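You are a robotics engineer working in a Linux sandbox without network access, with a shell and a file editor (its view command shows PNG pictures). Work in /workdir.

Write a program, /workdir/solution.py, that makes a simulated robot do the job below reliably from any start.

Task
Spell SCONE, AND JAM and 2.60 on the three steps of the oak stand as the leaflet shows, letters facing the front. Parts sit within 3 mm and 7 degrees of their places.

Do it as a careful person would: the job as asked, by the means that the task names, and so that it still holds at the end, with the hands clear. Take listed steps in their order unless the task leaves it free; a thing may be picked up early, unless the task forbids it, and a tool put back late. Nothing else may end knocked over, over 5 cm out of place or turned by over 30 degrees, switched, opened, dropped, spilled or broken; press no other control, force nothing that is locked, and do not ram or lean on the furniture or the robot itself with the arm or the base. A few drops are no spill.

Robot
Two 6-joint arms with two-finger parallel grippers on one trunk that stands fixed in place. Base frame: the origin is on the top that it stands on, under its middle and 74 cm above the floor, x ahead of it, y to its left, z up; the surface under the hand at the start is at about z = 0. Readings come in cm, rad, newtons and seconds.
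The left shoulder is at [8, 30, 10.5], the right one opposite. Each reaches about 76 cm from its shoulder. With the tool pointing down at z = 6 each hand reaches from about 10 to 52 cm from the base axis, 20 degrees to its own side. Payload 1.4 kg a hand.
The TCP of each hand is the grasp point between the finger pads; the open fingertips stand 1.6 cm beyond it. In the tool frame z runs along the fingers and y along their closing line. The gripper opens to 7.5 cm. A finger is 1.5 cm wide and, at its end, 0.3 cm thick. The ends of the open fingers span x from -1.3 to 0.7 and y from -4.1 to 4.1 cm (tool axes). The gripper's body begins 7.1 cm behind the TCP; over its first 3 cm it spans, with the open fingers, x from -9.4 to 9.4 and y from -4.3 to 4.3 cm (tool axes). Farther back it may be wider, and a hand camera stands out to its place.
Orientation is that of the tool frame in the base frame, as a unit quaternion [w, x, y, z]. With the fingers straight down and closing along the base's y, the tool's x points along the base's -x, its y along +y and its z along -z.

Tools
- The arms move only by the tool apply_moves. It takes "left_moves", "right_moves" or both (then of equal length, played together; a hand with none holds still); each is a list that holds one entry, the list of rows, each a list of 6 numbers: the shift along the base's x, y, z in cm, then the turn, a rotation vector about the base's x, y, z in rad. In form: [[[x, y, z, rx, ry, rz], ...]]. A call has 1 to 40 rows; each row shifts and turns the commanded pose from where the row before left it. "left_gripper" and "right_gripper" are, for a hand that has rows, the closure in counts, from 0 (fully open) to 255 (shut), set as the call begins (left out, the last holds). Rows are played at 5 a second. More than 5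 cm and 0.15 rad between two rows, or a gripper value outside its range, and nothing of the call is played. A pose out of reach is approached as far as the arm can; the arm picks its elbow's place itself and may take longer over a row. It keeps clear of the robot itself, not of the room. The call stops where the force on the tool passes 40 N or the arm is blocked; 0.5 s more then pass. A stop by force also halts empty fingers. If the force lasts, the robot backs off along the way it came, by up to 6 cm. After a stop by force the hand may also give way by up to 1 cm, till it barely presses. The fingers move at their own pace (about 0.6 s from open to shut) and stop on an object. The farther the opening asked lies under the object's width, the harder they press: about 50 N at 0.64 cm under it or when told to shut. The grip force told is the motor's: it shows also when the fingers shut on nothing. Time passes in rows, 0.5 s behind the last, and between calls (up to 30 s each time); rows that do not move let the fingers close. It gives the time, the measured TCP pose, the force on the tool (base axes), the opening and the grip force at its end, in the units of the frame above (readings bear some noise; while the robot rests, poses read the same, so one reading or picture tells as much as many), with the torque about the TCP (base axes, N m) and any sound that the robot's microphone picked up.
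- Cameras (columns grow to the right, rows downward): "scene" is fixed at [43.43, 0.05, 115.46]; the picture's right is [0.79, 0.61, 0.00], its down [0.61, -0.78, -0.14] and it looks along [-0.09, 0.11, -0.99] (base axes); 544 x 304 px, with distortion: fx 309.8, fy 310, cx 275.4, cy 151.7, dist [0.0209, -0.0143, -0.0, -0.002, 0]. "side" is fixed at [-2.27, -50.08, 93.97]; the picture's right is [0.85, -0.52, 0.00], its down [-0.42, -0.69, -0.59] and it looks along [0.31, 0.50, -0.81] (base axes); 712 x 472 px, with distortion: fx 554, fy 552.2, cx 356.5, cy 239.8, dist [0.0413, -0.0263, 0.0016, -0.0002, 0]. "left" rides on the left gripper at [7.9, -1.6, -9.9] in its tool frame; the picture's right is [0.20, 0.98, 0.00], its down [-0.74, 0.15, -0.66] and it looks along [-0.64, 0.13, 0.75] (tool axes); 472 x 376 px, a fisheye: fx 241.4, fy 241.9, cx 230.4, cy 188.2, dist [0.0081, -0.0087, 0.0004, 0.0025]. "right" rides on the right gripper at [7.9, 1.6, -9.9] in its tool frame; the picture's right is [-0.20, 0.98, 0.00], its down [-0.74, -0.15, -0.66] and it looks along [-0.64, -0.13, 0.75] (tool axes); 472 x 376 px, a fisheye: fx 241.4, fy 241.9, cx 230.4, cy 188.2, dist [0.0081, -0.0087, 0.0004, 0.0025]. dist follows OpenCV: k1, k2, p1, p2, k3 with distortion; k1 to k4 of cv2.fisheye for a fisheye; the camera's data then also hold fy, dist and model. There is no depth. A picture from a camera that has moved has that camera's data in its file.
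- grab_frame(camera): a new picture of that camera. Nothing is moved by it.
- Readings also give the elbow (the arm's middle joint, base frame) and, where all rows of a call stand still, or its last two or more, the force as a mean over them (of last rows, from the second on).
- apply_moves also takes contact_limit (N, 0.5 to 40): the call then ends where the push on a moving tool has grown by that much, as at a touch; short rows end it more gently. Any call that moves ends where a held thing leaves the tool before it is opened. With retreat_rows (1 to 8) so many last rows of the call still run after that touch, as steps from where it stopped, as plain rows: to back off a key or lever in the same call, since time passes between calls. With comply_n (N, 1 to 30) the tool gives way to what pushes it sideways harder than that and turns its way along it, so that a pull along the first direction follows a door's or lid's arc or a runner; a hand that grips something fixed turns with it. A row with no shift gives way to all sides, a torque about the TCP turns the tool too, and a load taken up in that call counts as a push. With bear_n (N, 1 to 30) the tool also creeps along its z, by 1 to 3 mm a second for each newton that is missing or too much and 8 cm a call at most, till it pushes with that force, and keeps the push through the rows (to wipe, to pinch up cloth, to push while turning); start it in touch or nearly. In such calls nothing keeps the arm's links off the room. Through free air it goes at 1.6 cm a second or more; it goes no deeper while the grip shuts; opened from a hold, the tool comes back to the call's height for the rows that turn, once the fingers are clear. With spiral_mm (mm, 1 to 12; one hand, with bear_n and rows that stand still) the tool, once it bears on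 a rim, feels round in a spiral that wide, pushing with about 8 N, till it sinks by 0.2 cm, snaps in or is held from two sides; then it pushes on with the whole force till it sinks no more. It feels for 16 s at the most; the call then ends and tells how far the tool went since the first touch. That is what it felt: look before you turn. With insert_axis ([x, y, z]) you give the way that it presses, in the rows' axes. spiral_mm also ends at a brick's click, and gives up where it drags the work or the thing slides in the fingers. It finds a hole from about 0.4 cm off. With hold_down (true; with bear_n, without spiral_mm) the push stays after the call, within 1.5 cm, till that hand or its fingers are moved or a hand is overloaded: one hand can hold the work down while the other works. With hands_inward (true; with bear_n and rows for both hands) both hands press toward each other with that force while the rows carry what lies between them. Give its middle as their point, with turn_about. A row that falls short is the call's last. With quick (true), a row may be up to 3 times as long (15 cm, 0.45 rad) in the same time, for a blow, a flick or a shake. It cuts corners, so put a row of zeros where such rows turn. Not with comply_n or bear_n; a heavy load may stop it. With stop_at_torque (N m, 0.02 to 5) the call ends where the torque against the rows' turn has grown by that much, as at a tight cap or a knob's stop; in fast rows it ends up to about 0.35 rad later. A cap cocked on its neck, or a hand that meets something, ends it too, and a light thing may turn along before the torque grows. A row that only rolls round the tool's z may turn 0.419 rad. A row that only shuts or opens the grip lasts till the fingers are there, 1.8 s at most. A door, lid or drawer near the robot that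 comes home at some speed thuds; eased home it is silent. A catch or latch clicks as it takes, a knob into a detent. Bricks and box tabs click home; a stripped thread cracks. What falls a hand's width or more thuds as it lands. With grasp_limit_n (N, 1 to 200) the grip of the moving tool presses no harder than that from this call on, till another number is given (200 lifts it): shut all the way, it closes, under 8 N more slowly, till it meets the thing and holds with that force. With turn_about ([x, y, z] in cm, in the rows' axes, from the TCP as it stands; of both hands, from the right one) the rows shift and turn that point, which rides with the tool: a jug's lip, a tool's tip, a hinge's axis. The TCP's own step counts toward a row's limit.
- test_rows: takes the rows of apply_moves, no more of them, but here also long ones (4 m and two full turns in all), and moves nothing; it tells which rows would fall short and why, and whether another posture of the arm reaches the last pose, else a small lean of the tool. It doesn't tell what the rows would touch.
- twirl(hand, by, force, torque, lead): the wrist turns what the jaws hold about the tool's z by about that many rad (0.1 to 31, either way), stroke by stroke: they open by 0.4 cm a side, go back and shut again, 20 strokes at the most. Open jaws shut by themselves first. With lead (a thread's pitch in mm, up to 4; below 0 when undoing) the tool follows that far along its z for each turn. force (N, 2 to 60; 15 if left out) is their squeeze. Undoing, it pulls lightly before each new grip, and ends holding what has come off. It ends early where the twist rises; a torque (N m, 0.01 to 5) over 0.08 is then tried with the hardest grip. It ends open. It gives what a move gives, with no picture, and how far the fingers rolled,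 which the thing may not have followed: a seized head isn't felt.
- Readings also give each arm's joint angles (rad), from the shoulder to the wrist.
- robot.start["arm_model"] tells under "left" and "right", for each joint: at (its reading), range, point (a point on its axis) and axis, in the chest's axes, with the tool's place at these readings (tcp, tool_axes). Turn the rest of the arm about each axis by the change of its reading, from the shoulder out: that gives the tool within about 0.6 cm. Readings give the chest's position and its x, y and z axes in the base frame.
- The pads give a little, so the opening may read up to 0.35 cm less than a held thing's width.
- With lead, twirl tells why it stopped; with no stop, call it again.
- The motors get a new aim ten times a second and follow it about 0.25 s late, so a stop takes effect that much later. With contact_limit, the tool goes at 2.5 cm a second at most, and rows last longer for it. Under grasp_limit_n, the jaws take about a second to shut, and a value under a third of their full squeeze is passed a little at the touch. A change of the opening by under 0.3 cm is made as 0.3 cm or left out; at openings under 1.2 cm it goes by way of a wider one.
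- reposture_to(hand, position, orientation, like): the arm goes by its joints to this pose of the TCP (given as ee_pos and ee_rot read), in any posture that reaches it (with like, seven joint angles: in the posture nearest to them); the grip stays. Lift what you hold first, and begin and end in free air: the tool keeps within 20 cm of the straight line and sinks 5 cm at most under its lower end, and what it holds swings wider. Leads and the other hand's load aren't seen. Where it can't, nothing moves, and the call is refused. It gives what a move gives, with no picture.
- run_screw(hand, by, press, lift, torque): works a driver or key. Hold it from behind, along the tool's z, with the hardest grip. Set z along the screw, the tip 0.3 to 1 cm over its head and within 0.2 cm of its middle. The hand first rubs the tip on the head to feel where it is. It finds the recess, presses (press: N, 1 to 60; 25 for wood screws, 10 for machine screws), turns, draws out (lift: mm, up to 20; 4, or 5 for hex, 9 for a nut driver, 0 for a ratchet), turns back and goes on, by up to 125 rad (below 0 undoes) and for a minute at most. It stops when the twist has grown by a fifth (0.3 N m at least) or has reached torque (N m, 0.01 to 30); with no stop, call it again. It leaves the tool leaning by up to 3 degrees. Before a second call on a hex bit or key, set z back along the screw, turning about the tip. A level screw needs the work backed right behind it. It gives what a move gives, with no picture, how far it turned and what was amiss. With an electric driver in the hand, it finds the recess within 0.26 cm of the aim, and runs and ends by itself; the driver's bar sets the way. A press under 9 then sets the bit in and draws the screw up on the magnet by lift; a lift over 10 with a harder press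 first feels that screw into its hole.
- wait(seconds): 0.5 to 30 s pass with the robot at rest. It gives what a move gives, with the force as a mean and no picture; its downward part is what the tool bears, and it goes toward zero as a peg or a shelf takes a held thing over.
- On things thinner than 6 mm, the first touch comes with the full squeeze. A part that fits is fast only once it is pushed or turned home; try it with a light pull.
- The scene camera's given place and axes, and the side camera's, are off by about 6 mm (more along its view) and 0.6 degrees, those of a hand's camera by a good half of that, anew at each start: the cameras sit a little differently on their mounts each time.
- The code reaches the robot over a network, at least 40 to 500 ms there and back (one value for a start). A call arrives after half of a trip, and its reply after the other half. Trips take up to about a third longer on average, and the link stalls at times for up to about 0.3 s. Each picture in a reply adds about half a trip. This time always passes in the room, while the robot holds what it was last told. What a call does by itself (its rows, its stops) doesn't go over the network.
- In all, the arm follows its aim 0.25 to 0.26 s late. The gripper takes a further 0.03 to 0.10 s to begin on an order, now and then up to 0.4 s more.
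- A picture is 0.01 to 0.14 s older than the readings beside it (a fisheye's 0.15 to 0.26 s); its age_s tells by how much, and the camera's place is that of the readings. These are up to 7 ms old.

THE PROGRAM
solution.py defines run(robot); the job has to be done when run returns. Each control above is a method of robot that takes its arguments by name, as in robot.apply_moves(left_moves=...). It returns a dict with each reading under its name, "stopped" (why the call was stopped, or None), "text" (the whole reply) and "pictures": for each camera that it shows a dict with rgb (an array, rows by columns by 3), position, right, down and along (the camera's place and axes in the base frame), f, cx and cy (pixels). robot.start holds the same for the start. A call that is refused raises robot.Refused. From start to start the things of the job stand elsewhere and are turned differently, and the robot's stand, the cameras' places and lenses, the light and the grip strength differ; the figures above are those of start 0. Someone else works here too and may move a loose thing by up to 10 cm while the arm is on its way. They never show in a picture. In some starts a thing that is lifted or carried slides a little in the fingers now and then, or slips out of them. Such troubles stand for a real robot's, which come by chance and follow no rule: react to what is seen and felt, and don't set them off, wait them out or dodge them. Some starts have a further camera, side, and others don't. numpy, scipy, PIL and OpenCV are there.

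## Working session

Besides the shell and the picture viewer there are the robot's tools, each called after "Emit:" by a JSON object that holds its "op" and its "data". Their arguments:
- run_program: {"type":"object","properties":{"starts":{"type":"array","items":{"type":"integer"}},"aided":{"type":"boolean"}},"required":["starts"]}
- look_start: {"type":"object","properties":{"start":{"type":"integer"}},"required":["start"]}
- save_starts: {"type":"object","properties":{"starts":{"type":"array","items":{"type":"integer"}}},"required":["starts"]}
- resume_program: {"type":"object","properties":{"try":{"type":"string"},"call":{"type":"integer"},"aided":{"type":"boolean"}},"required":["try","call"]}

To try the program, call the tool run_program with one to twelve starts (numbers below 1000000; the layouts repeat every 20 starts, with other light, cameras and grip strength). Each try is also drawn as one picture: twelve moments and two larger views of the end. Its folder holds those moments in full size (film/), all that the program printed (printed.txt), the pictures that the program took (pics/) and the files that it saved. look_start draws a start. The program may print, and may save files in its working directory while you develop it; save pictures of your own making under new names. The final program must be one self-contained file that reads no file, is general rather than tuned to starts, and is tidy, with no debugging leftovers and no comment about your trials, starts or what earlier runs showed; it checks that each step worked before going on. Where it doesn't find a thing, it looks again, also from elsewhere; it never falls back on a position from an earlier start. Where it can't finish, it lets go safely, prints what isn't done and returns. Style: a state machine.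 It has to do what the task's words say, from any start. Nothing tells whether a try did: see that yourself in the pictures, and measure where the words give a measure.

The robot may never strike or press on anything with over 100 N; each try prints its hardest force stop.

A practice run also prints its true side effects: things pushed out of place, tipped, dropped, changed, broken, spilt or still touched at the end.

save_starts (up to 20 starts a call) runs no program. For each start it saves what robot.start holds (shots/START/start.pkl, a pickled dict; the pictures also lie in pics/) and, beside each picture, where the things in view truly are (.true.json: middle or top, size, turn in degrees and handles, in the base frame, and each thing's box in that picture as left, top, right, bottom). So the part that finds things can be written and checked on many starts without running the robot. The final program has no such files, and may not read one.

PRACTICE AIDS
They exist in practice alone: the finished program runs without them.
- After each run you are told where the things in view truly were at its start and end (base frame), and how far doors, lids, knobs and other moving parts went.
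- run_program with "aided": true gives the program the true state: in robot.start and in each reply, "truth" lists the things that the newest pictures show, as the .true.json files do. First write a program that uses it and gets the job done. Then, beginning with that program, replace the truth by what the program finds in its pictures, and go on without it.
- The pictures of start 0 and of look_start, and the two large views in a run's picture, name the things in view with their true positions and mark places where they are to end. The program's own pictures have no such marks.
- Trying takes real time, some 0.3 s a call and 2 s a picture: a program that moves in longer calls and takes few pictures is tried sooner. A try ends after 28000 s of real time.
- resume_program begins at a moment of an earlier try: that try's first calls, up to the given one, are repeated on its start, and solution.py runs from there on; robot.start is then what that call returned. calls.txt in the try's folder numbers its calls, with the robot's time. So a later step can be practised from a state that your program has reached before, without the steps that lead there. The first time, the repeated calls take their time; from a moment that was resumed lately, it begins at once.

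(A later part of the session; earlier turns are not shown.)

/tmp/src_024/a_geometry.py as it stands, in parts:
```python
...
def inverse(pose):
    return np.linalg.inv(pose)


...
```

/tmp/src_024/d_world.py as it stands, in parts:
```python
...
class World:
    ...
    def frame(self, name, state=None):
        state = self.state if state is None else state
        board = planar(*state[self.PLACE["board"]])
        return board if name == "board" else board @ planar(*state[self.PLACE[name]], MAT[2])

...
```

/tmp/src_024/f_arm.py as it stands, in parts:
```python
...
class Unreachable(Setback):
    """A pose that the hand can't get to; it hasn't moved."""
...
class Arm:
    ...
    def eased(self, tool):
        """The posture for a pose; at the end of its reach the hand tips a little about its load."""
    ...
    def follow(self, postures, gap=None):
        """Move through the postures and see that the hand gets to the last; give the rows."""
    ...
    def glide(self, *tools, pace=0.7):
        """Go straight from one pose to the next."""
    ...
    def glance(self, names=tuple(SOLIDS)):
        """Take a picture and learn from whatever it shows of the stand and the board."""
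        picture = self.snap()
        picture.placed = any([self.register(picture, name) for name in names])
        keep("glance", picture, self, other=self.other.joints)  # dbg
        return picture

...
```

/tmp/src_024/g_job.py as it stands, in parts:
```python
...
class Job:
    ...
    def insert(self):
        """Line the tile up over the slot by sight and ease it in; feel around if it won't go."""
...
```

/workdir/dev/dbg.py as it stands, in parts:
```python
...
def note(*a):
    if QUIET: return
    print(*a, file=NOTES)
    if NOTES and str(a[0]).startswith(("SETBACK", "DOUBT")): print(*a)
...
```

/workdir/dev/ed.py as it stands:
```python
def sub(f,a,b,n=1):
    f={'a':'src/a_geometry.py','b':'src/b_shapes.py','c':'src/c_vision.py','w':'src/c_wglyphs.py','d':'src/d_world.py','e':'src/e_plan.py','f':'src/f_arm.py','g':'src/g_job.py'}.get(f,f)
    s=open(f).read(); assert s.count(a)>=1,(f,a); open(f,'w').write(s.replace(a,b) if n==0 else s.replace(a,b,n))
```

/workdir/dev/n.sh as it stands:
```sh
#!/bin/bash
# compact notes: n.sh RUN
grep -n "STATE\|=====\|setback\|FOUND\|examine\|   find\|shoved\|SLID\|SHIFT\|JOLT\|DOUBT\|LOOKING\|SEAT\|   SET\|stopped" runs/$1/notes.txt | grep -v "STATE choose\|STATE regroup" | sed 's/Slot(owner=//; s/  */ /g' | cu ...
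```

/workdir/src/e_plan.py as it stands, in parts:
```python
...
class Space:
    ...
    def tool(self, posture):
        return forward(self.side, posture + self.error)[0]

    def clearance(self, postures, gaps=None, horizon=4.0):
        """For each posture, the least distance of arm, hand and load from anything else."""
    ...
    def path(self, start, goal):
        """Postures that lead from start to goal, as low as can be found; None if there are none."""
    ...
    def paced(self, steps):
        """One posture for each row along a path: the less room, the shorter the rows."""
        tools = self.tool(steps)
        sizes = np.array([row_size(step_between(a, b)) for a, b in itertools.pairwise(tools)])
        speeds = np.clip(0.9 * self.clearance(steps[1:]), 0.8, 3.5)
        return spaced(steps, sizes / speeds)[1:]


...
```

```bash
cd /workdir; export OMP_NUM_THREADS=1 OPENBLAS_NUM_THREADS=1
python3 - <<'EOF'
import sys; sys.path.insert(0,'dev')
from ed import sub
sub('f','''        """Go to a pose by a path that keeps clear of everything."""
        space = self.space(max(self.gap, gap or 0))
        nodes = space.path(self.joints, self.eased(tool))
        if nodes is None:
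            raise Unreachable("there is no free path")
        self.follow(space.paced(nodes), gap)
''','''        """Go to a pose by a path that keeps clear of everything; look before it gets narrow."""
        space = self.space(max(self.gap, gap or 0))
        steps = space.path(self.joints, self.eased(tool))
        if steps is None:
            raise Unreachable("there is no free path")
        roomy = len(steps) - np.argmax(space.clearance(steps)[::-1] > NARROW)
        last_stretch = inverse(self.world.frame("board")) @ space.tool(steps)[max(roomy, 2):]
        self.follow(space.paced(steps[:max(roomy, 2)]), gap)
        if len(last_stretch):
            note("   NARROW", len(last_stretch))  # dbg
            self.glance()
            self.glide(*self.world.frame("board") @ last_stretch, pace=0.5)
''')
sub('e','PATH_MARGIN = 1.8\n','PATH_MARGIN, NARROW = 1.8, 1.1\n')
sub('e','np.clip(0.9 * self.clearance(steps[1:]), 0.8, 3.5)','np.clip(0.9 * self.clearance(steps[1:]), 0.6, 3.5)')
EOF
for r in 512 514 505; do echo == $r; dev/n.sh 024_start$r 140 | grep -v "STATE"; done
```

```text
== 512
44:===== N cost 0.00 side 1 width 0.8 tilt 5 ('board', array([-29. , -8.5, 1. ]), array([0., 0., 1.]), False) ('stand', array([-7.6, -0.5, 5
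69:setback: dropped on purpose
80: examine [47.747 -3.008 2.191]
98: find [12.269 71.68 ] None [47.517 -2.173 2.6 ] [1. 0. 0.]
119:FOUND None None [ 3.775 11.104 2.6 ] [ 1. 0. -0.]
121:===== N cost 6.17 side -1 width 0.8 tilt 20 ('board', array([ 6.484, 11.815, 2.6 ]), array([ 1., 0., -0.]), False) ('board', array([46.1
129: JOLT from 0.54 [ 0.003 0.027 0. -0.404 0.703 -0.814]
138: SHIFTED
144:setback: the fingers can't get round the tile
150:===== N cost 11.31 side -1 width 0.8 tilt 30 ('board', array([ 6.036, 11.846, 2.609]), array([ 1. , 0.006, -0.001]), False) ('board', ar
155: JOLT from 0.36 [-0.008 0.024 -0.002 -0.395 -0.312 -0.505]
162: JOLT from 0.35 [-0.006 0.009 0.013 -0.49 0.388 -0.79 ]
163:setback: the board isn't where it was
185:===== N cost 14.30 side 1 width 0.8 tilt 30 ('board', array([ 6.036, 11.846, 2.609]), array([ 1. , 0.006, -0.001]), False) ('board', arr
196:setback: the tile isn't where it was
203: examine [47.616 -1.754 2.605]
222: find [19.487 70.936] None [46.699 -2.388 1.475] [ 0.02 1. -0.006]
224:FOUND None None [ 3.929 10.101 1.475] [ 0.02 1. -0.006]
226:===== N cost 21.82 side -1 width 3.2 tilt 30 ('board', array([ 6.502, 11.207, 1.493]), array([ 0.02 , 1. , -0.006]), False) ('board', ar
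263: SET [-0.001 0.013 -0.001 0.304 0.093 -0.012] [-0.2 -1.6 4.1]
271:FOUND None None [47.5 -6. 0.4] [0. 1. 0.]
273:===== N cost 13.20 side -1 width 5.6 tilt 50 ('board', array([49.925, -7.4 , 0.4 ]), array([0., 1., 0.]), False) ('board', array([46.1 ,
281:setback: the tile isn't where it was
287: examine [ 32.901 -46.163 0.4 ]
305: find [31.136 74.159] None [ 33.132 -45.93 0.4 ] [0. 1. 0.]
307:FOUND None None [47.301 -5.813 0.4 ] [0. 1. 0.]
309:===== N cost 13.34 side -1 width 5.6 tilt 50 ('board', array([49.722, -7.22 , 0.4 ]), array([0., 1., 0.]), False) ('board', array([45.07
317: SHIFTED
344: SET [-0.001 0.01 0.004 0.283 -0.06 0.139] [-0.7 -0.5 2.4]
365:FOUND N None [47.5 -6. 1.6] [1. 0. 0.]
367:===== J cost 0.44 side 1 width 0.8 tilt 25 ('board', array([-22.8, 0. , 1. ]), array([0., 0., 1.]), False) ('stand', array([ 3.8, -0.5, 
392:setback: dropped on purpose
404: examine [45.49 10.204 1.982]
423: find [ 9.364 59.059] None [44.814 11.04 3.871] [-0.043 0.029 0.999]
432:FOUND J None [-9.041 8.402 3.871] [-0.043 0.029 0.999]
434:===== J cost 1.56 side 1 width 0.8 tilt 8 ('board', array([-9.173, 8.463, 1.075]), array([-0.043, 0.029, 0.999]), False) ('stand', array
477: SEAT [-0.121 -0.088 -1.173] [-0.3 -0.4 -0.1]
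487:===== N cost 5.86 side -1 width 5.6 tilt 0 ('board', array([45.075, -7.4 , 1.6 ]), array([1., 0., 0.]), False) ('board', array([45.075, 
525: SET [-0.001 -0.002 0.001 -0.022 0.06 0.031] [ 1.8 -0.2 4.1]
533:===== N cost 0.86 side -1 width 0.8 tilt 40 ('board', array([45.075, -4.6 , 1.6 ]), array([1., 0., 0.]), False) ('stand', array([-7.6, -
569: SLID False
577: SEAT [-0.104 -0.099 -1.127] [0.6 0.5 0.8]
== 514
44:===== O cost 5.64 side -1 width 0.8 tilt 5 ('board', array([22.8, 8.5, 1. ]), array([0., 0., 1.]), False) ('stand', array([-11.4, -5.7, 1
89: SEAT [-0.008 -0.045 -1.176] [ 1.1 1.2 -0.4]
98:===== O cost 0.64 side 1 width 0.8 tilt 15 ('stand', array([-11.4, -5.7, 1.2]), array([0., 0., 1.]), False) ('stand', array([0. , 4.7, 8.
152: SEAT [ 0.021 0.002 -0.834] [ 0.4 -1.5 0.4]
161:===== A cost 0.00 side 1 width 0.8 tilt 5 ('board', array([-35.2, 8.5, 1. ]), array([0., 0., 1.]), False) ('stand', array([-11.4, -0.5, 
183:setback: dropped on purpose
195: examine [41.046 7.434 2.145]
215: find [21.88 78.476] None [41.244 6.822 1.4 ] [ 0. -1. 0.]
217:FOUND None None [-5.37 5.178 1.4 ] [ 0. 1. -0.]
220:===== SHOVE 10.998571336831223 1
232: shoved [ 0.006 0.009 -0.018 0.39 -0.416 -0.164] [-1.7 3.5 2.9]
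237: examine [43.162 4.783 1.4 ]
259: find [29.453 82.888] None [42.32 5.194 1.4 ] [0. 1. 0.]
261:FOUND None None [-3.707 6.197 1.4 ] [0. 1. 0.]
264:===== SHOVE 3.6485113399766735 1
276: shoved [-0.006 -0.001 -0. -0.082 0.014 0.1 ] [-1.1 -0.2 -0.5]
281: examine [41.237 7.762 1.4 ]
305: find [22.584 78.855] None [40.613 7.953 1.4 ] [0. 1. 0.]
307:FOUND None None [-6.534 4.59 1.4 ] [0. 1. 0.]
310:===== SHOVE 0.5270723169427931 1
323: shoved [-0.005 -0.002 0.002 -0.135 0.023 -0.015] [-1.2 1.4 0.4]
328: examine [42.692 6.077 1.4 ]
347: find [20.516 79.106] None [42.979 5.302 1.4 ] [ 0. -1. 0.]
349:FOUND None None [-3.803 6.876 1.4 ] [ 0. 1. -0.]
352:===== SHOVE 3.1696032771062694 1
364: shoved [ 0.001 0.001 -0.004 0.044 0.076 0.026] [0.6 1.1 1.3]
369: examine [45.302 3.734 1.4 ]
387: find [23.163 76.168] None [44.684 2.859 1.4 ] [0. 1. 0.]
389:FOUND None None [-1.309 8.501 1.4 ] [0. 1. 0.]
392:===== SHOVE inf None
393:setback: no hand can get at the tile A
399: examine [44.684 2.859 1.4 ]
418: find [24.786 83.168] None [44.682 2.856 1.4 ] [ 0. -1. 0.]
420:FOUND None None [-1.3 8.5 1.4] [ 0. 1. -0.]
424:===== SHOVE 1.8170329808013648 1
436: shoved [ 0.023 0.001 -0.017 0.189 -0.603 -0.096] [-2. 1.5 0.8]
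441: examine [46.86 1.09 1.4 ]
459: find [27.269 72.703] None [45.542 2.746 1.4 ] [0. 1. 0.]
461:FOUND None None [-1.171 9.349 1.4 ] [0. 1. 0.]
463:===== A cost 21.23 side 1 width 3.2 tilt 30 ('board', array([-3.97 , 9.272, 1.4 ]), array([0., 1., 0.]), False) ('board', array([-49.925
498: SET [ 0.002 0.015 -0.003 0.238 0.068 0.019] [0.8 0.9 4. ]
505: SHIFTED
507:FOUND None None [-47.22 -5.832 0.481] [-0.005 1. -0.004]
509:===== A cost 12.88 side 1 width 5.6 tilt 50 ('board', array([-49.659, -7.208, 0.494]), array([-0.005, 1. , -0.004]), False) ('board', ar
522: SHIFTED
544: SET [ 0.006 0.037 -0.01 0.578 0.067 0.113] [-0.4 0.3 3.5]
551: SHIFTED
566:FOUND A None [-47.108 -5.732 1.632] [ 1. -0.001 0. ]
568:===== A cost 6.67 side 1 width 0.8 tilt 50 ('board', array([-48.499, -3.302, 1.631]), array([ 1. , -0.001, 0. ]), False) ('board', array
610: SEAT [-0.112 0.079 -0.841] [0.2 0.7 0. ]
618: LOOKING AGAIN
626: LOOKING AGAIN
634: LOOKING AGAIN
635:DOUBT
638: examine [43.524 36.804 3.8 ]
655: find [ 4.404 40.258] None [43.183 36.878 3.851] [-0.001 -0.099 0.995]
669:FOUND A None [-35.277 8.161 3.851] [-0.001 -0.099 0.995]
671:===== A cost 0.04 side 1 width 0.8 tilt 8 ('board', array([-35.272, 8.437, 1.065]), array([-0.001, -0.099, 0.995]), False) ('stand', arr
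713: SEAT [ 0.109 0.058 -1.085] [-0.5 -0.6 0.2]
== 505
44:===== J cost 0.00 side 1 width 0.8 tilt 5 ('board', array([-22.8, 0. , 1. ]), array([0., 0., 1.]), False) ('stand', array([ 3.8, -0.5, 5.
69:setback: dropped on purpose
85: examine [28.256 -9.777 2.015]
95: JOLT from 0.56 [-0.001 -0.009 -0.007 0.354 0.017 -0.023]
105: find [20.501 79.548] None [28.43 -9.382 1.4 ] [ 0. -1. 0.]
107:FOUND J None [10.047 -8.566 1.4 ] [-0. -1. -0.]
109:===== J cost 19.83 side 1 width 3.2 tilt 10 ('board', array([ 9.557, -5.809, 1.4 ]), array([-0., -1., -0.]), False) ('board', array([-44
126: SHIFTED
147: SET [ 0.003 0.007 -0.003 0.058 0.077 0.106] [0.9 2.4 7.3]
155:===== J cost 12.69 side 1 width 5.6 tilt 50 ('board', array([-44.7, -6. , 0.4]), array([ 0., -1., 0.]), False) ('board', array([-48.9 , 
163: SHIFTED
190: SET [-0.005 0.007 -0. -0.042 0.071 0.165] [-0.5 0.5 1.3]
198:===== J cost 6.82 side 1 width 0.8 tilt 50 ('board', array([-48.9 , -3.575, 1.6 ]), array([-1., 0., 0.]), False) ('board', array([-22.8,
369:setback: the tile won't go into its slot
387: SET [ 0.002 0.012 -0.008 -0.043 0.113 0.08 ] [0.4 1.6 1.3]
395:===== J cost 0.02 side 1 width 0.8 tilt 5 ('board', array([-47.5, -6. , 0. ]), array([0., 0., 1.]), False) ('stand', array([ 3.8, -0.5, 
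437: SEAT [-0.015 -0.039 -1.145] [ 0.4 -0.3 -0.3]
446:===== D cost 0.03 side 1 width 0.8 tilt 10 ('board', array([-35.2, 0. , 1. ]), array([0., 0., 1.]), False) ('stand', array([-3.8, -0.5, 
468:setback: dropped on purpose
481: examine [38.746 -4.16 1.936]
503: find [23.924 77.028] None [38.89 -4.073 1.4 ] [0. 1. 0.]
505:FOUND None None [5.16 2.218 1.4 ] [0. 1. 0.]
507:===== D cost 12.78 side -1 width 5.6 tilt 50 ('board', array([4.549, 4.95 , 1.4 ]), array([0., 1., 0.]), False) ('board', array([45.075,
544: SET [-0.004 0.013 -0.003 0.11 -0.077 0.141] [1. 0.5 2.5]
565:FOUND D None [47.5 -6. 1.6] [1. 0. 0.]
567:===== D cost 5.86 side -1 width 5.6 tilt 0 ('board', array([45.075, -7.4 , 1.6 ]), array([1., 0., 0.]), False) ('board', array([45.075, 
601: SET [-0.001 0. 0.005 -0.011 0.001 0.005] [1.3 0.2 8.1]
609:===== D cost 0.86 side -1 width 0.8 tilt 40 ('board', array([45.075, -4.6 , 1.6 ]), array([1., 0., 0.]), False) ('stand', array([-3.8, -
651: SEAT [-0.033 -0.19 -1.055] [-0.2 -1.1 0.3]
```

```bash
cd /workdir; sed -n 198,395p runs/024_start505/notes.txt | grep "=====\|tile n\|MISS\|DOWN\|held\|off\|lean\|SET\|SLID" | cut -c1-170 | head -48
```

```text
===== J cost 6.82 side 1 width 0.8 tilt 50 ('board', array([-48.9  ,  -3.575,   1.6  ]), array([-1.,  0.,  0.]), False) ('board', array([-22.8,   0. ,   1. ]), array([0.,
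   tile n=128 63 63 [ 0.004  0.001 -0.007 -0.007 -0.012 -0.062]
   tile n=127 69 70 [ 0.001  0.002 -0.012  0.023 -0.031 -0.164]
   off [-0.     0.004  0.002  0.027  0.069  0.06 ] [-1.  -0.4  1. ]
   held [-0.     0.003  0.    -0.068 -0.     0.028]
   lean [-0.087] [0.242]
   tile n=31 21 23 23 [-0.     0.001  0.001 -0.102  0.023  0.062] [-0.001  0.008  0.001 -0.108  0.025  0.068]
   tile n=31 22 23 23 [-0.    -0.001  0.001 -0.091  0.017 -0.047] [-0.001 -0.133  0.001  0.017  0.034  0.018]
   MISS [ 0.042 -0.009  0.422] (0, 0)
   DOWN [-0.066  0.038 -0.061] [-0.8 -0.1  2.6]
   tile n=31 22 23 23 [-0.    -0.001  0.001 -0.095  0.019 -0.051] [-0.001 -0.133  0.001  0.013  0.034  0.008]
   MISS [0.03  0.017 0.16 ] (0, 0)
   DOWN [-0.082  0.007  0.003] [0.  0.1 1.3]
   tile n=31 22 23 23 [-0.    -0.001  0.001 -0.094  0.022 -0.031] [-0.001 -0.13   0.002  0.011  0.038  0.034]
   MISS [0.033 0.002 0.306] (0, 0.15)
   DOWN [-0.079  0.108 -0.192] [-0.3  0.2  1.4]
   tile n=31 21 23 22 [-0.    -0.001  0.001 -0.104  0.027  0.021] [-0.001 -0.008  0.001 -0.099  0.026  0.017]
   MISS [-0.012 -0.018  0.365] (0, -0.15)
   DOWN [-0.012 -0.036  0.026] [-0.5  0.8  1.2]
   tile n=31 22 23 23 [-0.    -0.001  0.001 -0.098  0.023 -0.054] [-0.001 -0.139  0.001  0.014  0.039  0.023]
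   MISS [-0.003 -0.021  0.269] (0.2, 0)
   DOWN [ 0.106 -0.017 -0.209] [0.2 0.5 1.2]
   tile n=31 21 22 22 [-0.    -0.001  0.001 -0.102  0.025 -0.013] [-0.001 -0.134  0.001  0.005  0.036  0.061]
   MISS [ 0.112 -0.08   0.293] (-0.2, 0)
   tile n=31 21 22 22 [-0.    -0.001  0.001 -0.097  0.025 -0.006] [-0.001 -0.001  0.001 -0.097  0.024 -0.011]
   MISS [-0.196 -0.077  0.501] (-0.2, 0)
   DOWN [-0.218  0.077 -0.008] [-0.9  0.9  3.3]
   tile n=31 21 22 23 [ 0.    -0.001  0.001 -0.096  0.016 -0.102] [-0.001 -0.136  0.001  0.013  0.031 -0.026]
   MISS [-0.255  0.013  0.46 ] (0.2, 0.15)
   tile n=31 22 23 23 [-0.    -0.001  0.001 -0.095  0.018 -0.093] [-0.    -0.014  0.001 -0.085  0.016 -0.1  ]
   MISS [0.03  0.237 0.404] (0.2, 0.15)
   DOWN [ 0.286  0.141 -0.114] [-0.2 -1.7  3.1]
   tile n=31 21 22 22 [-0.    -0.     0.001 -0.1    0.028  0.023] [-0.001 -0.002  0.001 -0.099  0.028  0.024]
   MISS [0.257 0.081 0.512] (-0.2, -0.15)
   tile n=31 21 22 22 [-0.    -0.001  0.001 -0.09   0.022 -0.039] [-0.001 -0.107  0.001 -0.002  0.032 -0.006]
   MISS [-0.167 -0.175  0.327] (-0.2, -0.15)
   DOWN [-0.261 -0.139 -0.126] [-0.4  1.6  2. ]
   tile n=31 21 22 22 [-0.    -0.     0.001 -0.091  0.025 -0.012] [-0.001 -0.004  0.001 -0.088  0.024 -0.014]
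   MISS [-0.209 -0.11   0.314] (0.4, 0)
   tile n=31 22 23 23 [-0.    -0.     0.001 -0.089  0.024 -0.036] [-0.001 -0.001  0.001 -0.088  0.024 -0.04 ]
   MISS [0.172 0.178 0.378] (0.4, 0)
   DOWN [ 0.338 -0.046 -0.206] [-1.  -4.4  6.6]
   tile n=31 21 23 23 [-0.    -0.001  0.001 -0.091  0.016 -0.092] [-0.001 -0.139  0.001  0.019  0.032 -0.013]
   MISS [0.464 0.015 0.339] (-0.4, 0)
   tile n=31 19 20 22 [-0.     0.     0.001 -0.108  0.022 -0.014] [-0.001 -0.062  0.001 -0.057  0.029 -0.011]
   MISS [-0.455  0.017  0.449] (-0.4, 0)
   DOWN [-0.54  -0.053 -0.134] [-0.8  0.9  1.4]
   tile n=31 19 20 23 [-0.001  0.001  0.001 -0.101  0.027  0.028] [-0.001 -0.079  0.001 -0.035  0.041  0.046]
```

```bash
cd /workdir; cat src/a_geometry.py src/b_shapes.py
```

```text
"""Spell SCONE / AND JAM / 2.60 on the oak letter stand.

The stand, the tile board and the tiles are found by fitting wire models of them to the edges in
the pictures. Every look through a hand's camera also calibrates that arm. A tile is taken by its
faces, carried along a planned path, lined up over its slot by sight and eased in. A tile that no
arm can bring over in one go changes hands in a spare slot. `Job` is the state machine.

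Lengths are in cm and angles in rad; a pose is a 4 x 4 matrix.
"""
import base64
import contextlib
import itertools
import zlib
from collections import Counter, namedtuple

import cv2
import numpy as np
from scipy.optimize import linear_sum_assignment
from scipy.spatial.transform import Rotation

DEGREE = np.pi / 180
UP = np.array([0.0, 0.0, 1.0])
RANDOM = np.random.default_rng(0)


# ---------------------------------------------------------------------------------------- poses

def shift(x=0.0, y=0.0, z=0.0):
    pose = np.eye(4)
    pose[:3, 3] = x, y, z
    return pose


def twist(vector):
    """The pose (or poses) of a rotation vector followed by a shift."""
    vector = np.asarray(vector, float)
    pose = np.zeros(vector.shape[:-1] + (4, 4))
    pose[..., :3, :3] = Rotation.from_rotvec(vector[..., :3]).as_matrix()
    pose[..., :3, 3] = vector[..., 3:]
    pose[..., 3, 3] = 1
    return pose


def untwist(pose):
    return np.r_[Rotation.from_matrix(pose[:3, :3]).as_rotvec(), pose[:3, 3]]


def turn(axis, angle):
    """The turn (or turns) about the x, y or z axis."""
    return twist(np.multiply.outer(angle, np.eye(6)["xyz".index(axis)]))


def planar(x, y, yaw, z=0.0):
    return shift(x, y, z) @ turn("z", yaw)


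def heading(pose):
    return np.arctan2(pose[1, 0], pose[0, 0])


def inverse(pose):
    return np.linalg.inv(pose)


def apply(pose, points):
    return np.asarray(points, float) @ np.swapaxes(pose[..., :3, :3], -1, -2) + (
        pose[:3, 3] if pose.ndim == 2 else pose[:, None, :3, 3])


def step_between(start, end):
    """The row of apply_moves that leads from one pose to the other."""
    return np.r_[end[:3, 3] - start[:3, 3], untwist(end @ inverse(start))[:3]]


def row_size(row):
    return max(np.linalg.norm(row[:3]), 28 * np.linalg.norm(row[3:]))


def unit(vectors):
    return vectors / (np.linalg.norm(vectors, axis=-1, keepdims=True) + 1e-12)


def slopes(function, x, step=1e-4):
    """A function's value at x and its Jacobian."""
    value = function(x)
    return value, np.stack([(function(x + step * e) - value) / step for e in np.eye(len(x))], -1)


# ----------------------------------------------------------------------------------- kinematics

SIDES = (1, -1)     # left, right
UPPER_ARM, FOREARM, WRIST, WRIST_MOTOR, FOREARM_BEND = 26.4, 25.23, 7.4, 5.0, 1.8109
WRIST_TO_TCP = np.array([4.4, 0.0, 16.63])
JOINT_MIN = np.array([-2.58, -1.536, 0.4, -1.536, 0.035, -2.059])
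JOINT_MAX = np.array([3.02, 2.059, 3.054, 1.536, 3.107, 2.059])
JOINT_LEVER = np.array([50.0, 45.0, 40.0, 28.0, 21.0, 13.0])
DOWN = np.diag([-1.0, 1.0, -1.0, 1.0])


def arm_foot(side):
    return np.array([6.0, 30.0 * side, 10.5])


def forward(side, joints):
    """The tool's pose, and the places of shoulder, elbow, two wrist joints and wrist motor."""
    q = np.moveaxis(np.asarray(joints, float), -1, 0)
    swing, bend, pitch = -side * q[0], FOREARM_BEND - q[1] - q[2], q[1] + q[2] + q[3] - np.pi
    out = np.cumsum([2.0 + 0 * swing, UPPER_ARM * np.sin(q[1]), FOREARM * np.cos(bend),
                     -WRIST * np.sin(pitch), WRIST_MOTOR * np.cos(pitch)], 0)
    up = np.cumsum([0 * swing, UPPER_ARM * np.cos(q[1]), FOREARM * np.sin(bend),
                    -WRIST * np.cos(pitch), -WRIST_MOTOR * np.sin(pitch)], 0)
    chain = np.stack([out * np.cos(swing), out * np.sin(swing), up], -1) + arm_foot(side)
    tool = (turn("z", swing) @ turn("y", pitch) @ turn("x", side * (q[4] - np.pi / 2))
            @ turn("z", side * q[5]) @ DOWN)
    tool[..., :3, 3] = chain[3] + tool[..., :3, :3] @ WRIST_TO_TCP
    return tool, chain


def backward(side, tool):
    """The joint angles of a tool pose (or poses); the elbow is straight where it is too far."""
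    wrist = tool[..., :3, 3] - tool[..., :3, :3] @ WRIST_TO_TCP - arm_foot(side)
    swing = np.arctan2(wrist[..., 1], wrist[..., 0])
    m = turn("z", -swing) @ tool @ DOWN
    pitch = np.arctan2(m[..., 0, 2], m[..., 2, 2])
    out = np.hypot(wrist[..., 0], wrist[..., 1]) - 2.0 + WRIST * np.sin(pitch)
    up = wrist[..., 2] + WRIST * np.cos(pitch)
    reach, rise = np.hypot(out, up), np.arctan2(up, out)
    upper, lower = (np.arccos(np.clip((a * a + reach * reach - b * b) / (2 * a * reach), -1, 1))
                    for a, b in ((UPPER_ARM, FOREARM), (FOREARM, UPPER_ARM)))
    shoulder = np.pi / 2 - rise - upper
    elbow = FOREARM_BEND - shoulder - rise + lower
    return np.stack([-side * swing, shoulder, elbow, pitch + np.pi - shoulder - elbow,
                     np.pi / 2 - side * np.arcsin(np.clip(m[..., 1, 2], -1, 1)),
                     side * np.arctan2(m[..., 1, 0], m[..., 1, 1])], -1)


def joint_room(joints):
    """How far the nearest joint is from its stop."""
    return np.minimum(joints - JOINT_MIN, JOINT_MAX - joints).min(-1)


def span(joints, others):
    """Roughly how far the hand travels between two postures."""
    return np.linalg.norm((joints - others) * JOINT_LEVER, axis=-1)
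# --------------------------------------------------------------------------------------- shapes

FAR_AWAY = 200.0


class Boxes:
    """Solid boxes, each given by two corners, that lie square in one frame."""

    def __init__(self, corners, frame=np.eye(4), grow=0.0):
        corners = np.array(corners, float).reshape(-1, 2, 3)
        self.low, self.high = corners.min(1) - grow, corners.max(1) + grow
        self.into_frame = inverse(frame)

    def distance(self, points, horizon):
        """The distances of a table of points from the boxes (below zero inside), up to a horizon."""
        points = np.float32(np.tensordot(self.into_frame[:3, :3], points, (1, 2)))
        result, least, most = np.full(points.shape[1:], horizon), points.min(2), points.max(2)
        for low, high in np.float32([self.low, self.high] - self.into_frame[:3, 3]).swapaxes(0, 1):
            near = ((most.T > low - horizon) & (least.T < high + horizon)).all(1)
            gaps = np.abs(points[:, near].T - (low + high) / 2) - (high - low) / 2
            outside = np.sqrt(np.square(np.maximum(gaps.T, 0)).sum(0))
            result[near] = np.minimum(result[near], outside + np.minimum(gaps.T.max(0), 0))
        return result

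    def depth(self, eye, rays, skin=0.03):
        """After how many of its lengths each ray from the eye meets a box."""
        eye, rays = apply(self.into_frame, eye), self.into_frame[:3, :3] @ rays.T + 1e-9
        depth = np.full(rays.shape[1], FAR_AWAY)
        for low, high in zip(self.low + skin - eye, self.high - skin - eye):
            first, second = low[:, None] / rays, high[:, None] / rays
            enter, leave = np.minimum(first, second).max(0), np.maximum(first, second).min(0)
            np.minimum(depth, enter, out=depth, where=(0 < enter) & (enter < leave))
        return depth


def distance_to(solids, points, horizon=8.0):
    """The distances of a table of points from the nearest solid or the table top."""
    return np.min([points[..., 2], *(solid.distance(points, horizon) for solid in solids)], 0)


def distance_to_rod(points, start, end):
    """The distances of each row of points from a line between two ends of its own."""
    way, points = (end - start)[..., None, :], points - start[..., None, :]
    along = (points * way).sum(-1, keepdims=True) / (way * way).sum(-1, keepdims=True)
    return np.linalg.norm(points - along.clip(0, 1) * way, axis=-1)


def in_sight(points, eye, solids):
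    return np.all([solid.depth(eye, points - eye) > 1 for solid in solids], 0)


# A wire model is an array of edge samples; each holds a point, the edge's direction and, where
# it is known, the direction of the edge's darker side.

def line(start, end, spacing=0.8, dark=(0, 0, 0), trim=0.15):
    start, way = np.array(start, float), np.subtract(end, start).astype(float)
    length = np.linalg.norm(way) - 2 * trim
    count = max(1, round(length / spacing))
    along = trim + length * (np.arange(count) + 0.5) / count
    return np.array([[start + a * unit(way), unit(way), dark] for a in along])


def box_wire(low, high, spacing=(0.8, 0.8, 0.8)):
    corners = itertools.product(*zip(low, high))
    return np.vstack([line(a, b, np.dot(spacing, np.not_equal(a, b)))
                      for a, b in itertools.combinations(corners, 2) if np.not_equal(a, b).sum() == 1])


def moved(wire, pose):
    wire = wire @ pose[:3, :3].T
    wire[:, 0] += pose[:3, 3]
    return wire


# A tile's frame lies in the middle of its foot: x along the line of text, y to its back, z up.
TILE_WIDTH, TILE_THICKNESS, TILE_HEIGHT = 3.2, 0.8, 5.6
TILE_BOX = np.array([[-TILE_WIDTH / 2, -TILE_THICKNESS / 2, 0],
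                     [TILE_WIDTH / 2, TILE_THICKNESS / 2, TILE_HEIGHT]])
TILE_SIZE, TILE_MIDDLE = TILE_BOX[1] - TILE_BOX[0], shift(z=TILE_HEIGHT / 2)
TILE_WIRE = box_wire(*TILE_BOX, (0.5, 0.3, 0.5))
FINE_TILE_WIRE = box_wire(*TILE_BOX, (0.3, 0.05, 0.25))
FINE_TILE_WIRE[FINE_TILE_WIRE[:, 0, 2] == 0, 0] *= (0.92, 0.92, 1)      # its foot tapers
TILE_POINTS = np.array(list(itertools.product(*TILE_BOX.T[:2], np.linspace(0, TILE_HEIGHT, 5))))

# The frames of stand and board lie in the middle of their feet, with the same axes as a tile's.
SLOT_LENGTH, SLOT_WIDTH, SLOT_PITCH = 3.35, 0.92, 3.8
SLOT_DEPTH = {"stand": 1.4, "board": 1.17}
STAND_HALF, STAND_BACK = 14.5, 8.3
STEPS = [(-8.3, 2.6), (-3.1, 6.4), (2.1, 10.2), (7.3, 19.6)]    # front and top; last: back board
STAND_BOXES = [[(-STAND_HALF, y, 0), (STAND_HALF, STAND_BACK, z)] for y, z in STEPS]
SIGN_BOX = [(-13.5, STEPS[3][0] - 0.1, 15.12), (13.5, STEPS[3][0], 19.15)]
STAND_ROOM = [(-19.5, -21, 0), (19.5, 21, 21)]  # where on the board the stand may be
TABLE_BOX = [(-55, -42, -1), (55, 36, 0)]       # about so, from the board
MAT = np.array([42.0, 15.0, 1.0])
RACKS = [(x, y) for x in (-29.0, 29.0) for y in (8.5, 0.0, -8.5)]
RACK_TOP = MAT[2] + SLOT_DEPTH["board"]
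RACK_BOXES = [[(x - 9.5, y - 1.3, MAT[2]), (x + 9.5, y + 1.3, RACK_TOP)] for x, y in RACKS]
# The shifts by which a thing looks much the same.
REPEATS = {name: np.array([(x, 0, 0), (-x, 0, 0), (0, y, 0), (0, -y, 0)])
           for name, x, y in (("board", 6.2, 8.5), ("stand", SLOT_PITCH, 5.2))}
FOOT_HEIGHT = {"board": 0.0, "stand": MAT[2]}


class Slot(namedtuple("Slot", "owner x y z")):
    """The middle of a slot's floor, in its owner's frame."""

    sure = True

    @property
    def pose(self):
        return shift(self.x, self.y, self.z)


class Spot:
    """The pose of a tile that lies loose; `sure` tells that its head and face are known."""

    owner = "board"

    def __init__(self, pose, sure=True):
        self.pose, self.sure = pose, sure


STEP_SLOTS = [[Slot("stand", k * SLOT_PITCH, y + 2.6, z - SLOT_DEPTH["stand"])
               for k in range(-3, 4)] for y, z in STEPS[:3]]
RACK_SLOTS = [Slot("board", x + k * 6.2, y, MAT[2]) for x, y in RACKS for k in (-1, 0, 1)]

# The leaflet's lines in its order, from the top step down; the tile "2" bears the point as well.
LINES = [" SCONE ", "AND JAM", "  260  "]
GOALS = {slot: glyph for text, slots in zip(LINES, STEP_SLOTS[::-1])
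         for glyph, slot in zip(text, slots) if glyph != " "}


def mouth_wire(slot):
    x, y, z = slot.x, slot.y, slot.z + SLOT_DEPTH[slot.owner]
    a, b = SLOT_LENGTH / 2, SLOT_WIDTH / 2
    lines = [line((x - a, y + s * b, z), (x + a, y + s * b, z), 0.8, (0, -s, 0)) for s in (-1, 1)]
    return np.vstack(lines + [line((x + s * a, y - b, z), (x + s * a, y + b, z), 0.25, (-s, 0, 0), 0.2)
                              for s in (-1, 1)])


def stand_wire():
    lines = [mouth_wire(slot) for slot in itertools.chain(*STEP_SLOTS)]
    outline, level = [], 0.0
    for y, z in STEPS:
        outline += [(y, level), (y, z)]
        level = z
    outline += [(STAND_BACK, level), (STAND_BACK, 0.0)]
    for before, corner in zip(np.roll(outline, 1, 0), outline):
        lines.append(line((-STAND_HALF, *corner), (STAND_HALF, *corner), 1.2))
        lines += [line((x, *before), (x, *corner)) for x in (-STAND_HALF, STAND_HALF)]
    (left, _, low), (right, y, high) = SIGN_BOX
    sign = [(left, y, low), (right, y, low), (right, y, high), (left, y, high)]
    return np.vstack(lines + [line(a, b, 1.0) for a, b in zip(np.roll(sign, 1, 0), sign)])


def board_wire():
    x, y, z = MAT
    rim = [line((2 - x, s * y, z), (x - 2, s * y, z), 1.5) for s in (-1, 1)]
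    rim += [line((s * x, 2 - y, z), (s * x, y - 2, z), 1.5) for s in (-1, 1)]
    return np.vstack(rim + [box_wire(*box) for box in RACK_BOXES])


WIRES = {"stand": stand_wire(), "board": board_wire()}
MAT_BOX = [(-MAT[0], -MAT[1], 0), MAT]
SOLIDS = {"stand": STAND_BOXES, "board": [*RACK_BOXES, MAT_BOX]}

# A finger in tool axes: at each z, the x of its slanting back edge and its thickness.
FINGER = np.array([(1.55, -0.42, 0.28), (0.5, -1.38, 0.48), (-1.1, -2.54, 0.76),
                   (-2.0, -3.19, 1.12), (-3.5, -4.3, 1.75), (-4.9, -9.4, 2.34), (-6.3, -9.4, 2.34)])
FINGER_FRONT, FULL_GAP = 0.6, 7.5
PAD = np.array([0.0, 0.0, 1.1])     # the middle of the fingertips' pads
FINGERTIP = np.array([0.1, 0.0, FINGER[0, 0]])


def finger_sections(spacing):
    zs = np.arange(FINGER[0, 0], FINGER[-1, 0], -spacing)
    return zip(zs, *(np.interp(-zs, -FINGER[:, 0], FINGER[:, k]) for k in (1, 2)))


def finger_wire(gap):
    lines = []
    for s in (-1, 1):
        outer = [(FINGER_FRONT, s * (gap / 2 + t), z) for z, _, t in FINGER[:6]]
        back = [(x, s * gap / 2, z) for z, x, _ in FINGER[:5]]
        lines += [line(a, b, 0.25, (0, -s, 0), 0.05) for a, b in itertools.pairwise(outer)]
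        lines += [line(a, b, 0.35, (1, 0, 0), 0.05) for a, b in itertools.pairwise(back)]
        tip = [(FINGER_FRONT, s * (gap / 2 + t), FINGER[0, 0]) for t in (-0.03, 0.12)]
        lines.append(line(*tip, 0.04, (0, 0, -1), 0.0))
    return np.vstack(lines)


def hand_boxes(gap):
    """What the hand hides from its own camera."""
    boxes = [[(back, s * gap / 2, z), (FINGER_FRONT, s * (gap / 2 + thickness), z + 0.7)]
             for z, back, thickness in list(finger_sections(0.7))[1:] for s in (-1, 1)]
    return boxes + [[(-9.4, -4.3 - gap / 3, -14.0), (0.8, 4.3 + gap / 3, -6.1)]]


def hand_points(side, gap):
    """Points on the skin of the fingers, the gripper, its motor and its camera, in tool axes."""
    points = []
    for z, back, thickness in finger_sections(0.45):
        for s in (-1, 1):
            points += [(x, s * (gap / 2 + thickness), z)
                       for x in np.linspace(back, FINGER_FRONT, 2 + int(-back / 2.5))]
            points += [(x, s * gap / 2, z) for x in (back, FINGER_FRONT) if z > -2]
    points += [(x, y * half, z) for half, z in ((3.7, -6.3), (4.3, -7.1), (4.3, -8.6))
               for x in np.linspace(-9.4, 0.8, 5) for y in np.linspace(-1, 1, 7)]
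    points += [(-4.4 + 3.3 * np.cos(a), 3.3 * np.sin(a), z)
               for z in (-10.5, -13.0) for a in np.arange(8) * np.pi / 4]
    camera = [(7.3, -10.9), (8.7, -9.5), (10.1, -10.9), (8.7, -12.3), (5.0, -11.0), (2.5, -11.3)]
    return np.array(points + [(x, y - 1.8 * side, z) for x, z in camera for y in (-1.1, 0, 1.1)])


def arm_boxes(side, joints):
    """Boxes round an arm, from its foot to its hand."""
    tool, chain = forward(side, joints)
    nodes = [arm_foot(side) * (1, 1, 0), *chain, apply(tool, (0, 0, -9)), apply(tool, (0, 0, -4))]
    return [(p - 5.5, p + 5.5) for a, b in itertools.pairwise(nodes) for p in np.linspace(a, b, 4)]


# The robot's trunk and its arms' feet, with the berth that it gives them.
ROBOT_BODY = [[(-30, -7.5, 0), (5.5, 7.5, 80)],
              *([(1, y - 11, 0), (10.8, y + 11, 6)] for y in (-30, 30))]
# The leaflet leans somewhere in this box behind the board's left half.
LEAFLET_BOX, LEAFLET_ON_BOARD = [(-62, 0, -12), (8, 25, 42)], shift(y=16.0) @ turn("x", -25 * DEGREE)
```

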